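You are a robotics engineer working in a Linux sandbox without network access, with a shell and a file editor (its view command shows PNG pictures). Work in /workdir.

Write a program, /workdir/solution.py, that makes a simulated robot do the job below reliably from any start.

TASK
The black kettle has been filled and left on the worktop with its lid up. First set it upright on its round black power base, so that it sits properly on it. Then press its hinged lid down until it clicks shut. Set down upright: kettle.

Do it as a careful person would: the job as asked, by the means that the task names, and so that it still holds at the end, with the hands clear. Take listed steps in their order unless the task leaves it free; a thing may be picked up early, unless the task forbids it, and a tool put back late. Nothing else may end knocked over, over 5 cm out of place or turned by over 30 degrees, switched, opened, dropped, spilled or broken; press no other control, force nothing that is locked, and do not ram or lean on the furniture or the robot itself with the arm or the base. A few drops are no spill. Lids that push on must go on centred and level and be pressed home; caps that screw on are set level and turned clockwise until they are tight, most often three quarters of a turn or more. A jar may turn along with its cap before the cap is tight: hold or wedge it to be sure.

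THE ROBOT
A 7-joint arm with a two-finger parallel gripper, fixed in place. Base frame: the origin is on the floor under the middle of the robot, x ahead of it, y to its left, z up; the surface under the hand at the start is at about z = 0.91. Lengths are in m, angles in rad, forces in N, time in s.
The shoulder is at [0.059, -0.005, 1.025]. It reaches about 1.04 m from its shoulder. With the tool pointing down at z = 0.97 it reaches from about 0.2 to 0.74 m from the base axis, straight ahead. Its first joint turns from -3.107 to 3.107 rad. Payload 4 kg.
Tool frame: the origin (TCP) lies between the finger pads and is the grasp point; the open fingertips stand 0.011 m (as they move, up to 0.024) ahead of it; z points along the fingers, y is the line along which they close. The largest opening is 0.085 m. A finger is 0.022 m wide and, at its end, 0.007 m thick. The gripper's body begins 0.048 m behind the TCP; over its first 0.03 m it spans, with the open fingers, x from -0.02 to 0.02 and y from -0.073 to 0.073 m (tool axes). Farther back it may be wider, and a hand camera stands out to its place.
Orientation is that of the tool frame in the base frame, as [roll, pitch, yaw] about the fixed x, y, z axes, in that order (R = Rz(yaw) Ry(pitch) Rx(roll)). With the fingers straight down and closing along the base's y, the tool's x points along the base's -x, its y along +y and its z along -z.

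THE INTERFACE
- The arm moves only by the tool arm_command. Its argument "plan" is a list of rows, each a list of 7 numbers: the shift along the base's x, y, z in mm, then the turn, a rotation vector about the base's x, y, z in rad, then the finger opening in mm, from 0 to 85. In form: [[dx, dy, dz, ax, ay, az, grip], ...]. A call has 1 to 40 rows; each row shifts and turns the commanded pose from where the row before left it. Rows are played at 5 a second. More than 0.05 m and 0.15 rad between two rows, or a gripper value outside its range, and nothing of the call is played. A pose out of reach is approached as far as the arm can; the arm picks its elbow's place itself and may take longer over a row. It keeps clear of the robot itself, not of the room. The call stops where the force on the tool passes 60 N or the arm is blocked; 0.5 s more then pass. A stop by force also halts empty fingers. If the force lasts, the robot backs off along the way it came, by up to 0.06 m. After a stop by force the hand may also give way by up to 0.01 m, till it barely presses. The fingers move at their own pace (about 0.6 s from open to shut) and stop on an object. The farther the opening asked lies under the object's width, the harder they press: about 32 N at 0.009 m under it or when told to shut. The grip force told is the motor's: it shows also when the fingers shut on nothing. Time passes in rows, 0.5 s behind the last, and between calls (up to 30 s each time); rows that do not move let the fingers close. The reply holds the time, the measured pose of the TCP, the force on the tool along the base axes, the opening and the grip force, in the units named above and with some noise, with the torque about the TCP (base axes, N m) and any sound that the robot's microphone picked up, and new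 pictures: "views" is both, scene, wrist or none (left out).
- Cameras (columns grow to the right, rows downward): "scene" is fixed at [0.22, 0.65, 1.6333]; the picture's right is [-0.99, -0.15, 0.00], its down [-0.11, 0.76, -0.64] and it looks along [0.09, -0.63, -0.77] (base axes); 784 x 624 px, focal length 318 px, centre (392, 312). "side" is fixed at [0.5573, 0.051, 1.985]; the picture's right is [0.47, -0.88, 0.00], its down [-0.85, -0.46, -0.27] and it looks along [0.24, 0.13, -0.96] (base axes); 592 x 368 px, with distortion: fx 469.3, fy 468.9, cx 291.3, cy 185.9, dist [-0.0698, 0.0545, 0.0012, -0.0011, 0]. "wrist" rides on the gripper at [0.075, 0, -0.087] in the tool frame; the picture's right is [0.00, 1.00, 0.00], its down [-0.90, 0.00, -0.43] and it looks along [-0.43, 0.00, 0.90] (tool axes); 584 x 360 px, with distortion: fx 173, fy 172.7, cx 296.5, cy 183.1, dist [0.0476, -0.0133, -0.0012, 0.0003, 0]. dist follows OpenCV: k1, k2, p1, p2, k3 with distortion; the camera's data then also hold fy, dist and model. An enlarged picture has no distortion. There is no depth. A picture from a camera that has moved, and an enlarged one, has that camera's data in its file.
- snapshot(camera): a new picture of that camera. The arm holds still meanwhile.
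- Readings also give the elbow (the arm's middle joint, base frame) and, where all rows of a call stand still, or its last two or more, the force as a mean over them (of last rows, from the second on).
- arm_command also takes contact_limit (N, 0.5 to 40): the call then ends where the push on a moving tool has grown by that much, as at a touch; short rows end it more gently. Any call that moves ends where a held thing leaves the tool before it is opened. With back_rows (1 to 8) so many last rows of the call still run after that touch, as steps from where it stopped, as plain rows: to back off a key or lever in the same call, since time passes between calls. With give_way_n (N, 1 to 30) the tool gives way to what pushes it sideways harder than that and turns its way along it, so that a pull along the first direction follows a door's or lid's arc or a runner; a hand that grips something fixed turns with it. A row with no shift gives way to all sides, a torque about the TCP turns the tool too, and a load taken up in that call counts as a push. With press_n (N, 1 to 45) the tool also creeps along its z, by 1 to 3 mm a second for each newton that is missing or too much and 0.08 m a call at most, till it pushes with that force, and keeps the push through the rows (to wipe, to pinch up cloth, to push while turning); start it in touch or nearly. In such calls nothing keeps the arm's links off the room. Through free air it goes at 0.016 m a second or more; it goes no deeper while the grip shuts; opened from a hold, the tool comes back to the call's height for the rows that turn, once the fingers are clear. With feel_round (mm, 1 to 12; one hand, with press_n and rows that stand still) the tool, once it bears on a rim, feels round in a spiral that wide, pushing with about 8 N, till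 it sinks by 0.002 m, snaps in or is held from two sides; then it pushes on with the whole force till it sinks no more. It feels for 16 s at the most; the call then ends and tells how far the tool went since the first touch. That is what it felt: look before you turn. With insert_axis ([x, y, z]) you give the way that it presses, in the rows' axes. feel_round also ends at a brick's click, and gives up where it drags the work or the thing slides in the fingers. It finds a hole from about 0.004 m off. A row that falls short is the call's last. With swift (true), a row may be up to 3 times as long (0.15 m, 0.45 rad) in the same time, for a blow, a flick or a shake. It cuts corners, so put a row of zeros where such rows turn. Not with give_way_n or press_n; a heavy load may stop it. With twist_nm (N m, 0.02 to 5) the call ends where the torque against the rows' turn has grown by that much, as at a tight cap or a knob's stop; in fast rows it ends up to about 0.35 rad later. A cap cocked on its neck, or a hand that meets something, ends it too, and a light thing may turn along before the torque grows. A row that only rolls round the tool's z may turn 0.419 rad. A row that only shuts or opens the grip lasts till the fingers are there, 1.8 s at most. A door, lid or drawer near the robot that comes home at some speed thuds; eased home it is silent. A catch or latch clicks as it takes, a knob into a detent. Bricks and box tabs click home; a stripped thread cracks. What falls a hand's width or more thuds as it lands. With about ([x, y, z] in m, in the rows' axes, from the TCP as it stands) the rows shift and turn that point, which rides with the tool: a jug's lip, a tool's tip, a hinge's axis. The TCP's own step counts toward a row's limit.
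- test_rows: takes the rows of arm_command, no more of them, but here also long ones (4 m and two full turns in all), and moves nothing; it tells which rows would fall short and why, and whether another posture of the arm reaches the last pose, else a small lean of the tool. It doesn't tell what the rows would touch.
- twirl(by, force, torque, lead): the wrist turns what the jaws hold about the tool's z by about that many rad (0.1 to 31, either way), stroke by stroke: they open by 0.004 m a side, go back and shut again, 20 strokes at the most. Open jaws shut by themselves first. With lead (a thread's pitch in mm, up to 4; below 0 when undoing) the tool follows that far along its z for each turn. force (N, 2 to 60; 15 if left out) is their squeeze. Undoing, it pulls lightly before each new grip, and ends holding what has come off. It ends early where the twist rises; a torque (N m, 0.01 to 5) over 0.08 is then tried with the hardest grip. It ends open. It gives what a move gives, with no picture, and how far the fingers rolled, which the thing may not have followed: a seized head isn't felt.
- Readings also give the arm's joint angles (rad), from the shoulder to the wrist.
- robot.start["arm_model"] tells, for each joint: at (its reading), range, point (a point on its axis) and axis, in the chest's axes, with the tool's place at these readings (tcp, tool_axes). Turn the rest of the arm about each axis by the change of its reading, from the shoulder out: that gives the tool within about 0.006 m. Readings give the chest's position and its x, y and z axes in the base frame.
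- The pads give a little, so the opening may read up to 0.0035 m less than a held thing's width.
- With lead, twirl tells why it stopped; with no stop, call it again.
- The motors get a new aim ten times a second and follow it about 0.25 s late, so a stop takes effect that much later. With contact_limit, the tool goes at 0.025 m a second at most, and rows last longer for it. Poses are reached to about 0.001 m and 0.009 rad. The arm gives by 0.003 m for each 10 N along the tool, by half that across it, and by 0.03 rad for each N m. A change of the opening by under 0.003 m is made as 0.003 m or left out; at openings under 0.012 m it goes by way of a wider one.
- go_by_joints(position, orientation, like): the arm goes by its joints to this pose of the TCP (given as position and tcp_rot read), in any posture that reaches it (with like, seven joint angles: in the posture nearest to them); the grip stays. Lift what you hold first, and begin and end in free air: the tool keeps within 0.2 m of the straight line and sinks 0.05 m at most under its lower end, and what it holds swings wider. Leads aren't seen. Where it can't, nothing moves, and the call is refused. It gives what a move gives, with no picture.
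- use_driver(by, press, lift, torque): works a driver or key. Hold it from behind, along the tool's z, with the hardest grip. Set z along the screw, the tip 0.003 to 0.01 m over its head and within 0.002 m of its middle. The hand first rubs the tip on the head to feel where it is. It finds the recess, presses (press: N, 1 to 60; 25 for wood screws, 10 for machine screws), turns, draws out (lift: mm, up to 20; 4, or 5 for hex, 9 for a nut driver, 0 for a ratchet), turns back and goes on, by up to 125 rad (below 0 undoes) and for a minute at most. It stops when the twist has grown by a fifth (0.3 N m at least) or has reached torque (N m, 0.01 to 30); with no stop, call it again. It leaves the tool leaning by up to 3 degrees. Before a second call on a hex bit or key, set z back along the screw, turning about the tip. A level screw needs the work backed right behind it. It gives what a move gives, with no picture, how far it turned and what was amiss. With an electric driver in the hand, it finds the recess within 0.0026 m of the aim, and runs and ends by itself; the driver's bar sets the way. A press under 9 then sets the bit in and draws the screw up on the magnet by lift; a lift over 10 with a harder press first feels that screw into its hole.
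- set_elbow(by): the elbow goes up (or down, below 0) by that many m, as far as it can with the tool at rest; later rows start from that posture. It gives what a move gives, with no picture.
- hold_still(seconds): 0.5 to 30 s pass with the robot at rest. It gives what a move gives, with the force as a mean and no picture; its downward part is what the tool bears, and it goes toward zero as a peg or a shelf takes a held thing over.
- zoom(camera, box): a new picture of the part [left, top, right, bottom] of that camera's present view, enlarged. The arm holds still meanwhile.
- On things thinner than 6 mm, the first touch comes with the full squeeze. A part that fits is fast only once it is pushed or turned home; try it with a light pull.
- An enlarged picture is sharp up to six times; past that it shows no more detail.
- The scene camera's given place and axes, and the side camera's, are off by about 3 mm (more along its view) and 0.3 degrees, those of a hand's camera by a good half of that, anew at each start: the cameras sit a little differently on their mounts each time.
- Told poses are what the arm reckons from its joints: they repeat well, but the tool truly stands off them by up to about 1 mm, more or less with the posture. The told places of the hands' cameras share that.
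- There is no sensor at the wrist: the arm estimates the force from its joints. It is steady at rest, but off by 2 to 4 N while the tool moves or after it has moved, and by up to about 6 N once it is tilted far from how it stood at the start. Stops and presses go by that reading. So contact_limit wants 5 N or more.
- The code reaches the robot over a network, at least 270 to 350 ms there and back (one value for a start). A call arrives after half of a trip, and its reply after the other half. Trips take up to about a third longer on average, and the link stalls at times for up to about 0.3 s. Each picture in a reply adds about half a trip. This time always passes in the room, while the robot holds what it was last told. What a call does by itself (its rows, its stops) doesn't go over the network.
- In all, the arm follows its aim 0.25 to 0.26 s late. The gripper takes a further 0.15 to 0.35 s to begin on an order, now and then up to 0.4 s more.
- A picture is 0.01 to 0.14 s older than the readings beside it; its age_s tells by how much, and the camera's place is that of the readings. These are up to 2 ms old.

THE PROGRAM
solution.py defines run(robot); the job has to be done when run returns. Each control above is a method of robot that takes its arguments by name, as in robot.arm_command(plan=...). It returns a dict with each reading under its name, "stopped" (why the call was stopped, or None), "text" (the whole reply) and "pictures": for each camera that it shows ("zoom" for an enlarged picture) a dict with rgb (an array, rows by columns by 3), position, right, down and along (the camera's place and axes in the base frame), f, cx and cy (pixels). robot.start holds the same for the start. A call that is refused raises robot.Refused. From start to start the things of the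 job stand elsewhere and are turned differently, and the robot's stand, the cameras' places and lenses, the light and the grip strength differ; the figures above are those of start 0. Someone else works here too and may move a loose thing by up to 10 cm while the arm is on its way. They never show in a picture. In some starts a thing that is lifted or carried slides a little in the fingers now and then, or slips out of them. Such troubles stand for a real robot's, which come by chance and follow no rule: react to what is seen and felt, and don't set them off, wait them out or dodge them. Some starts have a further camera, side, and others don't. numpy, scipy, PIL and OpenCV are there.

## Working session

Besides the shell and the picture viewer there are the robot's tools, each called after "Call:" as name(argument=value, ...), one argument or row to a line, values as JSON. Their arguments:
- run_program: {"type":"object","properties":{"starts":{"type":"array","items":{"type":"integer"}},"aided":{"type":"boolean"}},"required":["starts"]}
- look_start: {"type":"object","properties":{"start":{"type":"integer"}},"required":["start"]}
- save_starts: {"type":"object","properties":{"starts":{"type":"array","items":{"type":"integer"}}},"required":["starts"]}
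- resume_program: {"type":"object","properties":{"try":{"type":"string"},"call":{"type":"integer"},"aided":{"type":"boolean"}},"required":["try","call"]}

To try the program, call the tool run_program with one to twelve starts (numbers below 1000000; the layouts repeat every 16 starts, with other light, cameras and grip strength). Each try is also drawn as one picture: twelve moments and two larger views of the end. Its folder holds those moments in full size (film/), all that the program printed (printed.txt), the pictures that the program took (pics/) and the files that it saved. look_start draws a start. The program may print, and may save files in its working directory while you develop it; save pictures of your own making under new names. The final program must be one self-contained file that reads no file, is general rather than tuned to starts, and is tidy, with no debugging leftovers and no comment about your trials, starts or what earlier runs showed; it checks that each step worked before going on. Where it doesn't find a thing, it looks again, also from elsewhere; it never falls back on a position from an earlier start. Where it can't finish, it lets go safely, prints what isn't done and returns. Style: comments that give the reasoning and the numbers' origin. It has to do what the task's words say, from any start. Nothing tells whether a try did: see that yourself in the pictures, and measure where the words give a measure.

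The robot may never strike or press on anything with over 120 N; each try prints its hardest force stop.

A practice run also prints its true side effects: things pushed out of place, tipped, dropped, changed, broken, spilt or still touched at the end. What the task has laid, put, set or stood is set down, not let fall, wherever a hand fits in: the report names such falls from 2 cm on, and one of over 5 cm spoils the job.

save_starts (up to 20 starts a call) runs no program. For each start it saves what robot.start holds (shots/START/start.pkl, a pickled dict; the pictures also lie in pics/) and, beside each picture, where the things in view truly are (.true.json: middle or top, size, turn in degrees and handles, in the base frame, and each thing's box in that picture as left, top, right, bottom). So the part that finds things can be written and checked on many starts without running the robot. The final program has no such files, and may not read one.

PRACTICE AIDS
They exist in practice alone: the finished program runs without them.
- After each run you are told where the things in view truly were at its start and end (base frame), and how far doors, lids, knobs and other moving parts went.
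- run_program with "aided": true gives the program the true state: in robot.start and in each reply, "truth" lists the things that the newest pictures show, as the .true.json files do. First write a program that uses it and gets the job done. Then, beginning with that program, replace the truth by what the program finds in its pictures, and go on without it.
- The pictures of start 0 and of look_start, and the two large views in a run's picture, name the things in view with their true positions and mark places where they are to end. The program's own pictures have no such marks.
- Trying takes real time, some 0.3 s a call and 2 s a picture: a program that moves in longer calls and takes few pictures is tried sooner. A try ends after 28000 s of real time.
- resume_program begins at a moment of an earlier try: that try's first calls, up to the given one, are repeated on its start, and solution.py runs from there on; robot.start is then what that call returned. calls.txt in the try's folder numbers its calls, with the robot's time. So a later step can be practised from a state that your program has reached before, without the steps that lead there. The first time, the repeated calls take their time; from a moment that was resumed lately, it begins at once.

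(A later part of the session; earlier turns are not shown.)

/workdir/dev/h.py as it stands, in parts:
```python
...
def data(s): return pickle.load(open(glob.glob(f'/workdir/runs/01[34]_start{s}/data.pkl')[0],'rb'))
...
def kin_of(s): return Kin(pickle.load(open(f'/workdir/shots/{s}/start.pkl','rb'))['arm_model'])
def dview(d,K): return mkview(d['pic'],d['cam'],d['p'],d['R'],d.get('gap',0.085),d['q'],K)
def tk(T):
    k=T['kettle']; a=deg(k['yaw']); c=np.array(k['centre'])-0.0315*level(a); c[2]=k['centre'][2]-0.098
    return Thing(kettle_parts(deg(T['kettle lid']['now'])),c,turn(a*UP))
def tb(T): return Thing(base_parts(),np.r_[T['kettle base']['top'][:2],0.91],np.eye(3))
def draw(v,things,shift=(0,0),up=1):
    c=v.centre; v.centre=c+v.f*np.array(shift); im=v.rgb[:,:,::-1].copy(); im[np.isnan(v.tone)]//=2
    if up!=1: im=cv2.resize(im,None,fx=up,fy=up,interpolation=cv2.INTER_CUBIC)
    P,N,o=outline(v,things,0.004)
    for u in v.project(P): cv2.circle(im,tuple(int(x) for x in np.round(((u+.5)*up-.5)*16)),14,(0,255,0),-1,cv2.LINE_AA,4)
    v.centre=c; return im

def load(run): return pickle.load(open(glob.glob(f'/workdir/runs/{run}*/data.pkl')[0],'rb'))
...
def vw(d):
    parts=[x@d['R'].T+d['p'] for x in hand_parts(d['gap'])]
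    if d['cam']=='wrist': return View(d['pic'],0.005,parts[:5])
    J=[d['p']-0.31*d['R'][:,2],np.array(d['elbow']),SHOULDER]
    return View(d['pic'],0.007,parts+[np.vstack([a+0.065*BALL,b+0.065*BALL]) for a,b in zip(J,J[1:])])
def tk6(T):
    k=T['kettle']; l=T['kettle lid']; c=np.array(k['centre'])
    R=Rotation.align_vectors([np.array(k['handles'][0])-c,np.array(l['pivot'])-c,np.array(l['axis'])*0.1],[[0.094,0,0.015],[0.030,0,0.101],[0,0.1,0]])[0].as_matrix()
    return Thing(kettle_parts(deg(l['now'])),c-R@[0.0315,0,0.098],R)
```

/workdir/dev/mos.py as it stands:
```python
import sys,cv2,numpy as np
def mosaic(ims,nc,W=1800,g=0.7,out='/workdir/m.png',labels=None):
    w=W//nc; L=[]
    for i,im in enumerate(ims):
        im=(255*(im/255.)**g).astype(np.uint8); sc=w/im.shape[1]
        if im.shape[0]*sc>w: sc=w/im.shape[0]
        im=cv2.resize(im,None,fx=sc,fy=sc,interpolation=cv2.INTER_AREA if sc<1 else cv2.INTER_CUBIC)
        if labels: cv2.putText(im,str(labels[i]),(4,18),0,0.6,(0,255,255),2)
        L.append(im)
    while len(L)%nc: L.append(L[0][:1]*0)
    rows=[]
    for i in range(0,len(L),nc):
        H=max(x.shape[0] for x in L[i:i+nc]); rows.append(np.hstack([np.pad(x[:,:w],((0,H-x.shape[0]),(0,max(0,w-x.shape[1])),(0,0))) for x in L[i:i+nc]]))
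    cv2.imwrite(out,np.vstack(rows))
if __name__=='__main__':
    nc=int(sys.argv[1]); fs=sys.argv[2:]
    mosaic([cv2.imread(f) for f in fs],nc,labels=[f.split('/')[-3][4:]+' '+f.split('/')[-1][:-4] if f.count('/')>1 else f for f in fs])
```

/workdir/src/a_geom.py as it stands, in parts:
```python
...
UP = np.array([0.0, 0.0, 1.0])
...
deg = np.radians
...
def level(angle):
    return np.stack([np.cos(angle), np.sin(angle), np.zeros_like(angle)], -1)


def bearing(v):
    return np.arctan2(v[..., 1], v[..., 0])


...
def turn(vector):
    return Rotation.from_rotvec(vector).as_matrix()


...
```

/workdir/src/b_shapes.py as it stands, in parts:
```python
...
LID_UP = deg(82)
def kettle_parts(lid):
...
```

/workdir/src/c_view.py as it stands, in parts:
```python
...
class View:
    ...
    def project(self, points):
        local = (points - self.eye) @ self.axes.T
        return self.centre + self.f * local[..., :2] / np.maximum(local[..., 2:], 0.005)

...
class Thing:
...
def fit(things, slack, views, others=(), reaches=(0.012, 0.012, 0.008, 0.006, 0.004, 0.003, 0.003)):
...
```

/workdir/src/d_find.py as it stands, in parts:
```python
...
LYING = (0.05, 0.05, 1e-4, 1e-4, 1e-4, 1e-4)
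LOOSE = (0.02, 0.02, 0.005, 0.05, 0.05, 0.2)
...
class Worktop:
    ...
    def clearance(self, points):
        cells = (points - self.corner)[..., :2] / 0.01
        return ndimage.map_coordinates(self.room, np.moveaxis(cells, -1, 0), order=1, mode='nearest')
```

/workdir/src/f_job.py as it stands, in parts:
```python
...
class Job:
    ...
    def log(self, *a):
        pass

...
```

View /workdir/m.png

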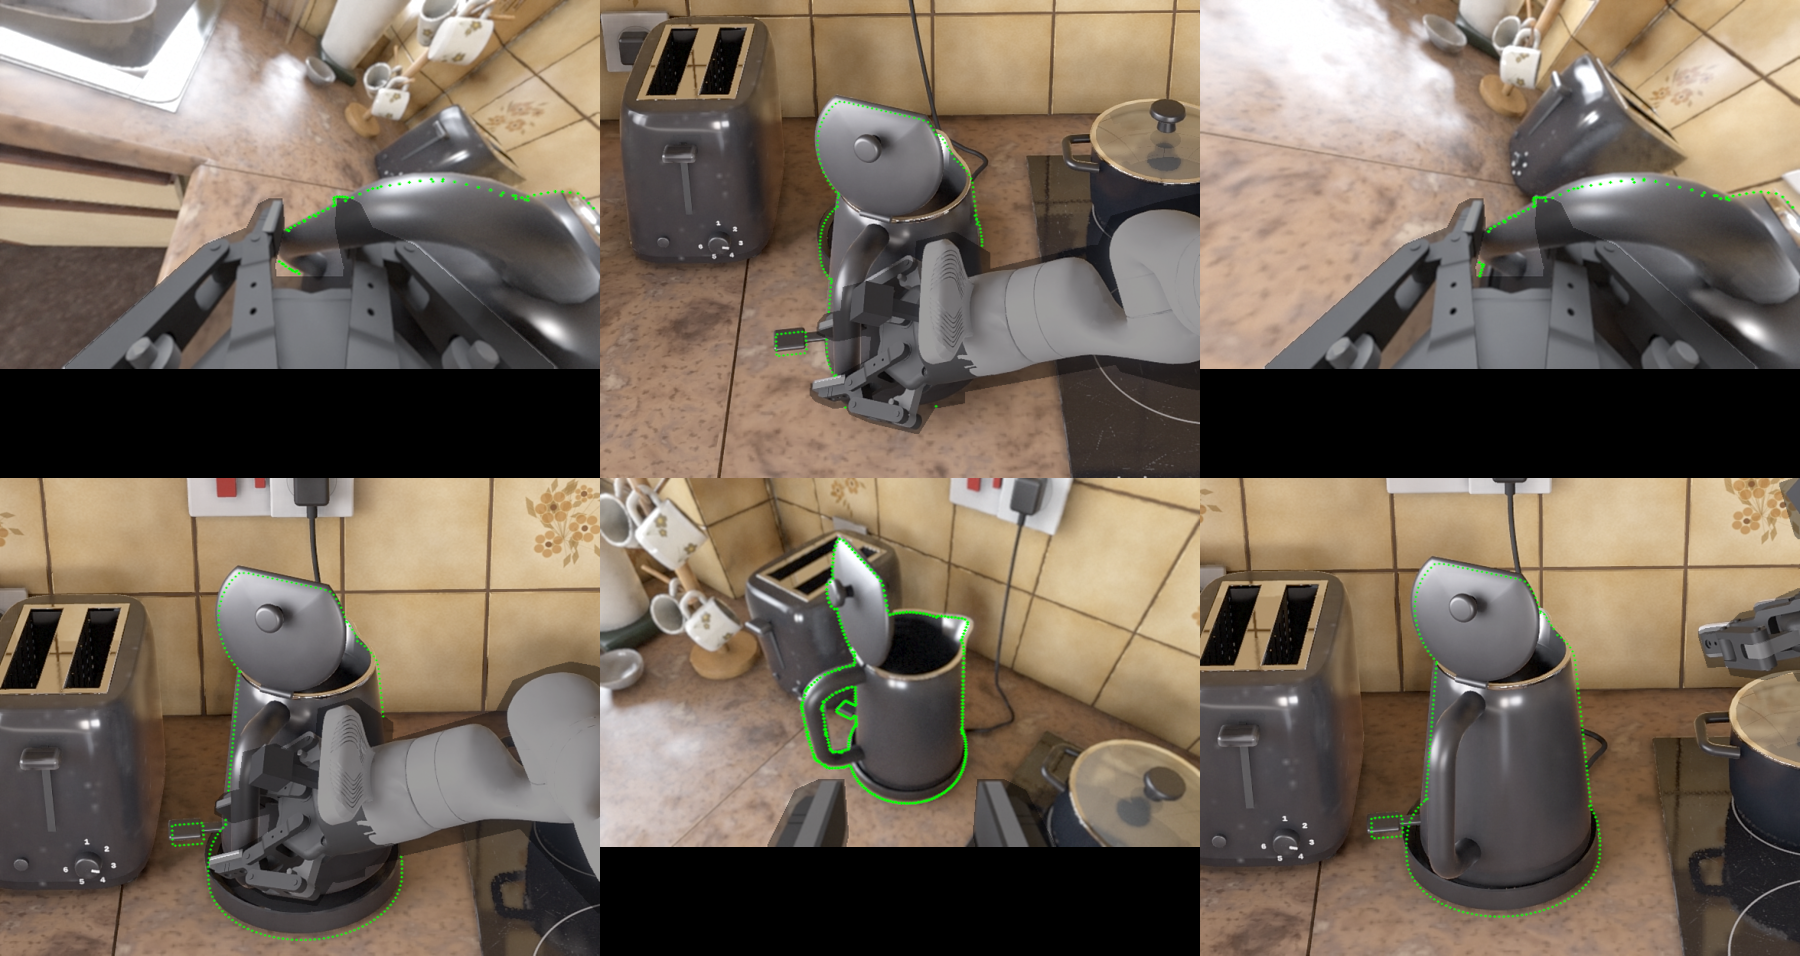

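```bash
cd /workdir && cat > dev/t9.py <<'EOF'
exec(open('/workdir/dev/h.py').read())
D=data(2)
for i,d in enumerate(D): print(i,d['cam'],d.get('tag'),d['pic']['rgb'].shape,round(d['pic']['f']),d['p'])
EOF
python3 dev/t9.py; ls runs | tr '\n' ' '
```

```text
0 scene start (624, 784, 3) 330 [0.487 0.096 1.13 ]
1 wrist start (360, 584, 3) 173 [0.487 0.096 1.13 ]
2 side start (368, 592, 3) 441 [0.487 0.096 1.13 ]
3 scene up (624, 784, 3) 330 [0.417 0.082 1.27 ]
4 scene up k (624, 784, 3) 1338 [0.417 0.082 1.27 ]
5 scene up b (624, 784, 3) 2482 [0.417 0.082 1.27 ]
6 side up (368, 592, 3) 441 [0.417 0.082 1.27 ]
7 side up k (373, 592, 3) 885 [0.417 0.082 1.27 ]
8 side up b (373, 592, 3) 1329 [0.417 0.082 1.27 ]
9 wrist survey (360, 584, 3) 173 [0.539 0.031 1.3  ]
10 wrist survey k (359, 584, 3) 352 [0.539 0.031 1.3  ]
11 wrist survey b (359, 584, 3) 677 [0.539 0.031 1.3  ]
12 wrist near (360, 584, 3) 173 [ 0.657 -0.096  1.097]
13 wrist near b (359, 584, 3) 406 [ 0.657 -0.096  1.097]
002_start0 002_start4 002_start9 004_start8 005_start4 006_start8 007_start4 008_start24 009_start5 010_start4 011_start4 012_start14 013_start0 013_start1 013_start11 013_start13 013_start2 013_start5 013_start6 013_start7 014_start10 014_start12 014_start14 014_start15 014_start3 014_start4 014_start8 014_start9 015_start3 016_start13 016_start14 017_start10 017_start3 017_start8 018_start3 
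```

```bash
cd /workdir && cat > dev/t9.py <<'EOF'
exec(open('/workdir/dev/h.py').read())
ims=[];L=[]
for s in (2,13,14,0,11,4):
    D=data(s)
    for i in (5,11,13):
        ims.append(D[i]['pic']['rgb'][:,:,::-1]); L.append(f'{s} {D[i]["tag"]}')
mosaic(ims,6,labels=L,W=2100)
EOF
python3 dev/t9.py
```

```text
(no output)
```

View /workdir/m.png

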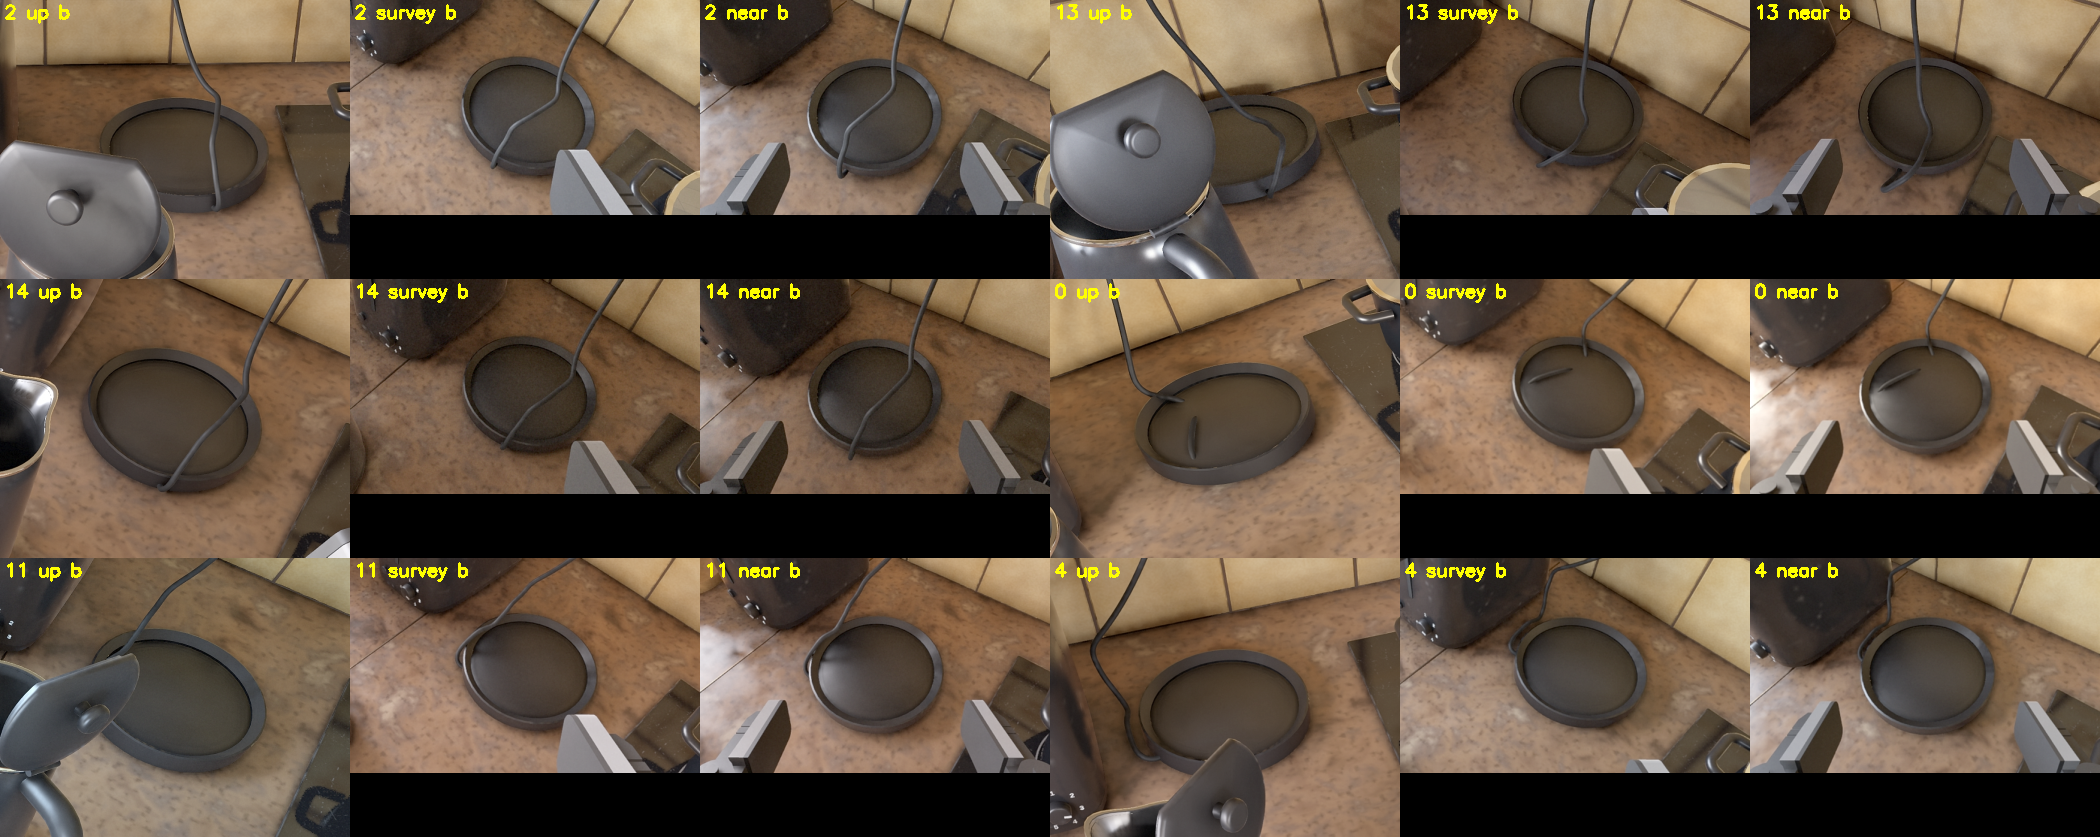

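```bash
cd /workdir && cat > dev/t8.py <<'EOF'
exec(open('/workdir/dev/h.py').read())
D=load('017_start8')
V=[vw(d) for d in D[-2:]]; T=D[-1]['truth']; K=tk6(T); B=tb(T)
def lean(R):
    y = bearing(R[:, 0]); return np.degrees([R[:, 2] @ level(y), R[:, 2] @ level(y + np.pi / 2)])
ims=[]
for vs in (V,V[:1],V[1:]):
  for st in (0,1):
    k=tk6(T) if st==0 else Thing(kettle_parts(LID_UP),[.857,-.119,.924],turn(deg(112)*UP)); b=tb(T)
    sh=fit([k,b],[LOOSE,LYING],vs)
    print(len(vs),st,(k.foot-K.foot)*1000,lean(k.axes),np.degrees(k.yaw-K.yaw),(b.foot-B.foot)*1000,k.support,b.support,sh.ravel()*1000)
    if vs is V and st==1: ims=[draw(v,[k,b],s,2) for v,s in zip(vs,sh)]+[cv2.cvtColor(np.clip(np.nan_to_num(v.tone-3)*90,0,255).astype(np.uint8),cv2.COLOR_GRAY2BGR) for v in vs]
mosaic(ims,2,W=1600)
EOF
python3 dev/t8.py; for s in 0 1 2 3 4 5 6 7 8 9 10 11 12 13 14 15; do python3 - <<EOF
import json,glob
for f in glob.glob('/workdir/shots/$s/pics/*scene*.true.json')[:1]:
    T=json.load(open(f)); T=T if isinstance(T,list) else T.get('things',T)
    c=json.load(open(f.replace('.true','')))
    print($s,[ (t['name'],t.get('yaw'),t.get('top')) for t in T if t['name']=='kettle base'], [round(x,2) for x in c['position']])
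EOF
done
```

```text
2 0 [ 5.052 -0.32   1.201] [-0.108 -0.433] 1.3765405308617624 [ 4.663 -1.735 -0.   ] 0.5148650591834419 0.633898739605073 [ 0.415  0.314  0.128 -1.919]
2 1 [ 5.327 -0.203  0.799] [-0.172 -0.436] 1.4022475645440988 [ 4.668 -1.452 -0.   ] 0.5156230257810054 0.6276602158038207 [ 0.467  0.196  0.286 -2.048]
1 0 [ 7.624 -1.058 -4.011] [0.424 0.702] 0.8460685426993404 [ 4.386 -3.217  0.   ] 0.4163219062687592 0.5368450954189444 [-0.211  0.831]
1 1 [ 8.25  -1.035 -4.679] [0.39  0.647] 0.9760991184686748 [ 4.267 -3.186  0.   ] 0.4229284367673183 0.536391607300892 [-0.187  0.626]
1 0 [2.336 1.252 1.039] [-0.028 -0.357] 1.4545696232333658 [ 2.346 -0.153  0.   ] 0.6852508420772653 0.7025700852947135 [-0.469 -3.391]
1 1 [ 4.129  0.153 -0.675] [-0.096 -0.447] 1.6043031056737198 [2.367 0.635 0.   ] 0.6759466575090703 0.7034358071052996 [-0.031 -3.686]
0 [('kettle base', 0.0, [0.841, -0.134, 0.927])] [0.22, 0.65, 1.63]
1 [('kettle base', 138.0, [0.791, -0.218, 0.928])] [0.22, 0.65, 1.79]
2 [('kettle base', 55.0, [0.805, -0.117, 0.927]), ('kettle base', 55.0, None)] [0.22, 0.65, 1.63]
3 [('kettle base', -67.0, [0.805, -0.08, 0.927]), ('kettle base', -67.0, None)] [0.22, 0.65, 1.79]
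4 [('kettle base', -22.0, [0.882, -0.136, 0.927])] [0.22, 0.65, 1.79]
5 [('kettle base', -165.0, [0.489, -0.777, 0.927])] [0.05, 0.65, 1.63]
6 [('kettle base', 21.0, [0.9, -0.153, 0.927])] [0.05, 0.5, 1.63]
7 [('kettle base', 144.0, [0.893, -0.135, 0.927])] [0.22, 0.65, 1.79]
8 [('kettle base', -169.0, [0.856, -0.115, 0.927])] [0.05, 0.65, 1.79]
9 [('kettle base', -50.0, [0.845, -0.165, 0.927])] [0.4, 0.5, 1.63]
10 [('kettle base', -52.0, [0.756, -0.107, 0.927]), ('kettle base', -52.0, None)] [0.4, 0.5, 1.79]
11 [('kettle base', -1.0, [0.824, -0.093, 0.927]), ('kettle base', -1.0, None)] [0.22, 0.65, 1.79]
12 [('kettle base', -97.0, [0.769, -0.042, 0.927]), ('kettle base', -97.0, None)] [0.22, 0.5, 1.63]
13 [('kettle base', 52.0, [0.887, -0.221, 0.927])] [0.05, 0.65, 1.63]
14 [('kettle base', 58.0, [0.823, -0.149, 0.927]), ('kettle base', 58.0, None)] [0.22, 0.5, 1.79]
15 [('kettle base', -173.0, [0.814, -0.121, 0.927])] [0.05, -0.5, 1.63]
```

View /workdir/m.png

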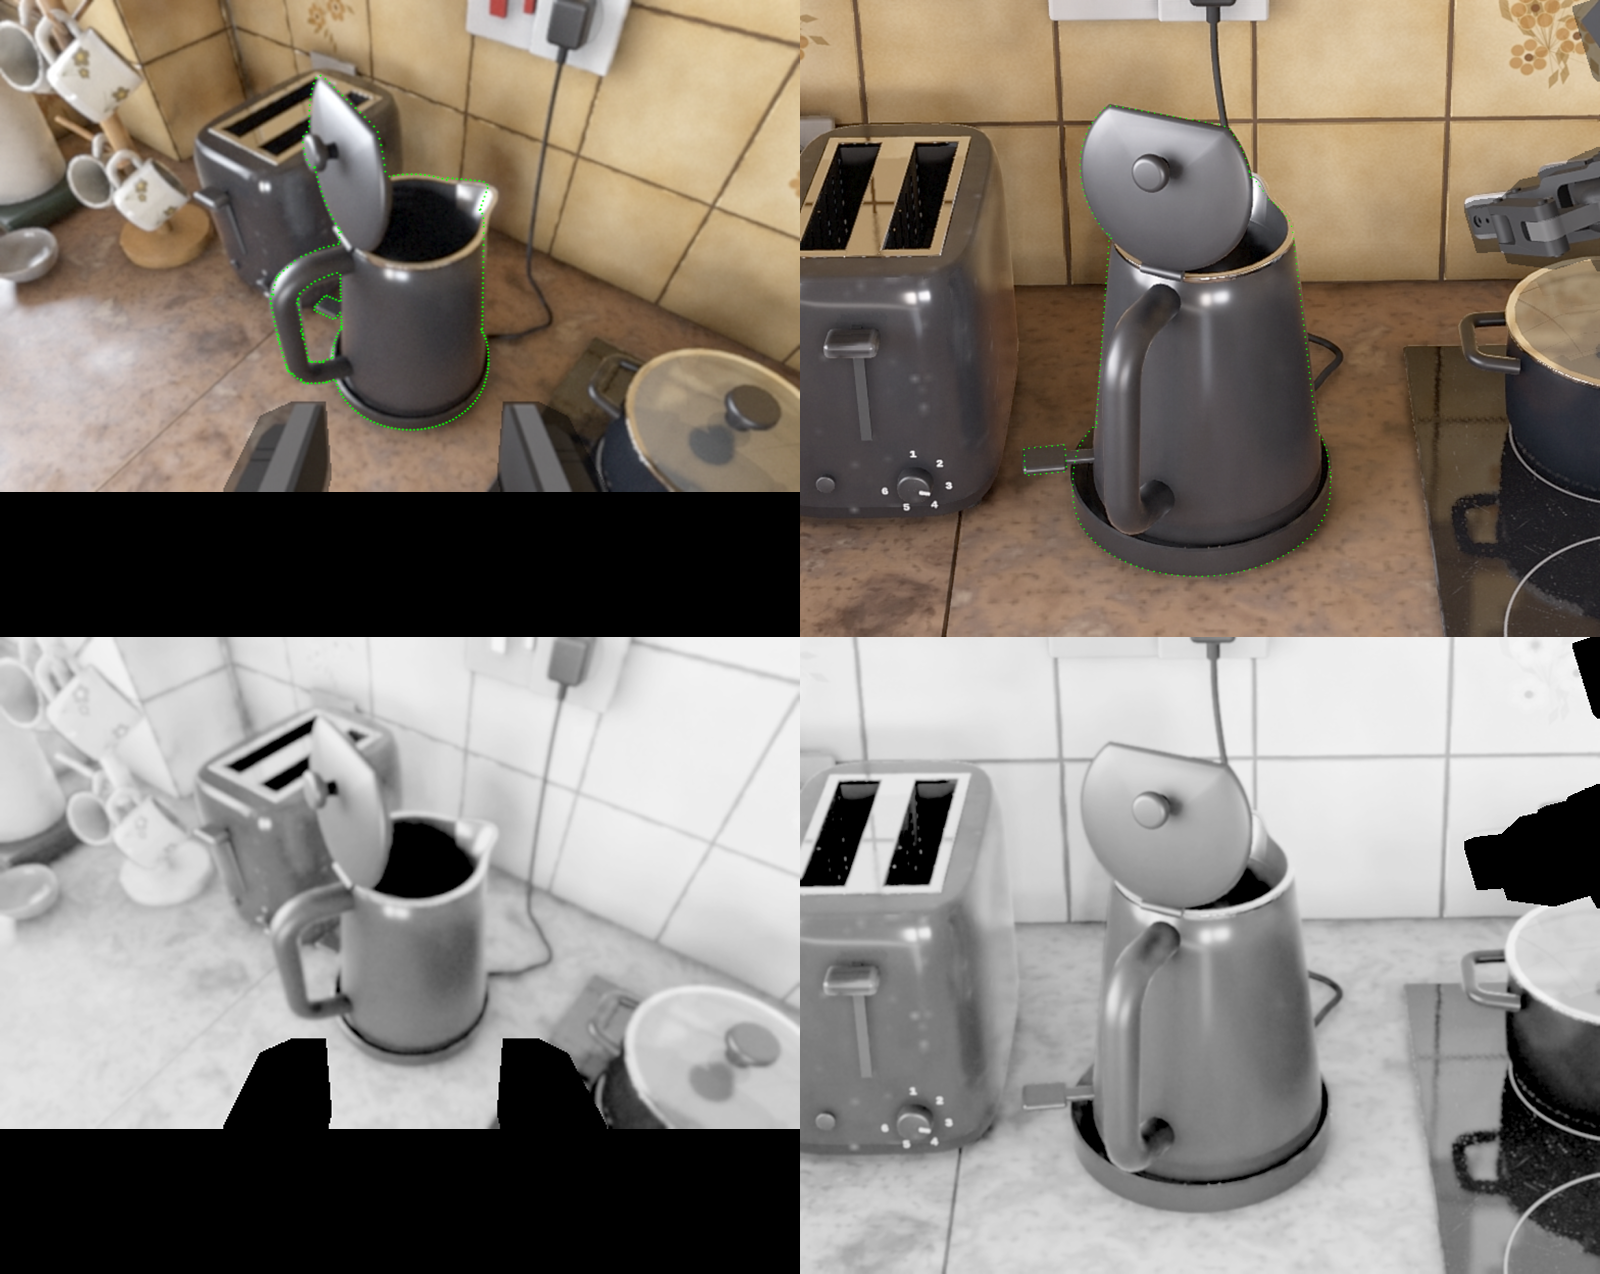

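```bash
cd /workdir && cat > dev/t10.py <<'EOF'
exec(open('/workdir/dev/h.py').read())
ims=[];L=[]
for s in (2,13,14,0,11,4,6,8):
    D=data(s); K=kin_of(s)
    T={}
    for d in D:
        t=d['truth']; T.update(t if isinstance(t,dict) else {x['name']:x for x in t})
    b=tb(T); k=tk(T)
    full=[dview(D[i],K) for i in (9,3)]
    W=Worktop(full+full[:1],b,k)
    # room frame map
    a=deg(45) if s!=5 else 0
    g=np.arange(-.3,.3,.002); G=b.foot-g[None,:,None]*level(a)-g[:,None,None]*level(a-np.pi/2)
    v=full[0]; px=v.project(G).astype(np.float32)
    im=cv2.remap(v.rgb[:,:,::-1],px[...,0],px[...,1],cv2.INTER_LINEAR); c=W.clearance(G)
    im[abs(c)<.001]=(0,0,255); im[abs(c-.078)<.001]=(0,255,0); cv2.circle(im,(150,150),2,(0,255,255),-1)
    ims.append(im); L.append(s)
    zs=[dview(D[i],K) for i in (11,5)]
    sh=fit([b],[LYING],zs,[k])
    g=np.arange(-.12,.12,.0008); G=b.foot+0.02*UP-g[None,:,None]*level(a)-g[:,None,None]*level(a-np.pi/2)
    for v,x in zip(zs,sh):
        px=(v.project(G)+v.f*x).astype(np.float32); im=cv2.remap(v.log[...,1],px[...,0],px[...,1],cv2.INTER_LINEAR)
        e=ndimage.gaussian_gradient_magnitude(np.nan_to_num(im),1.5)/0.8
        ims.append(cv2.cvtColor(np.clip(e*3000,0,255).astype(np.uint8),cv2.COLOR_GRAY2BGR)); L.append('')
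mosaic(ims,6,labels=L,W=1800,g=1)
EOF
python3 dev/t10.py
```

```text
(no output)
```

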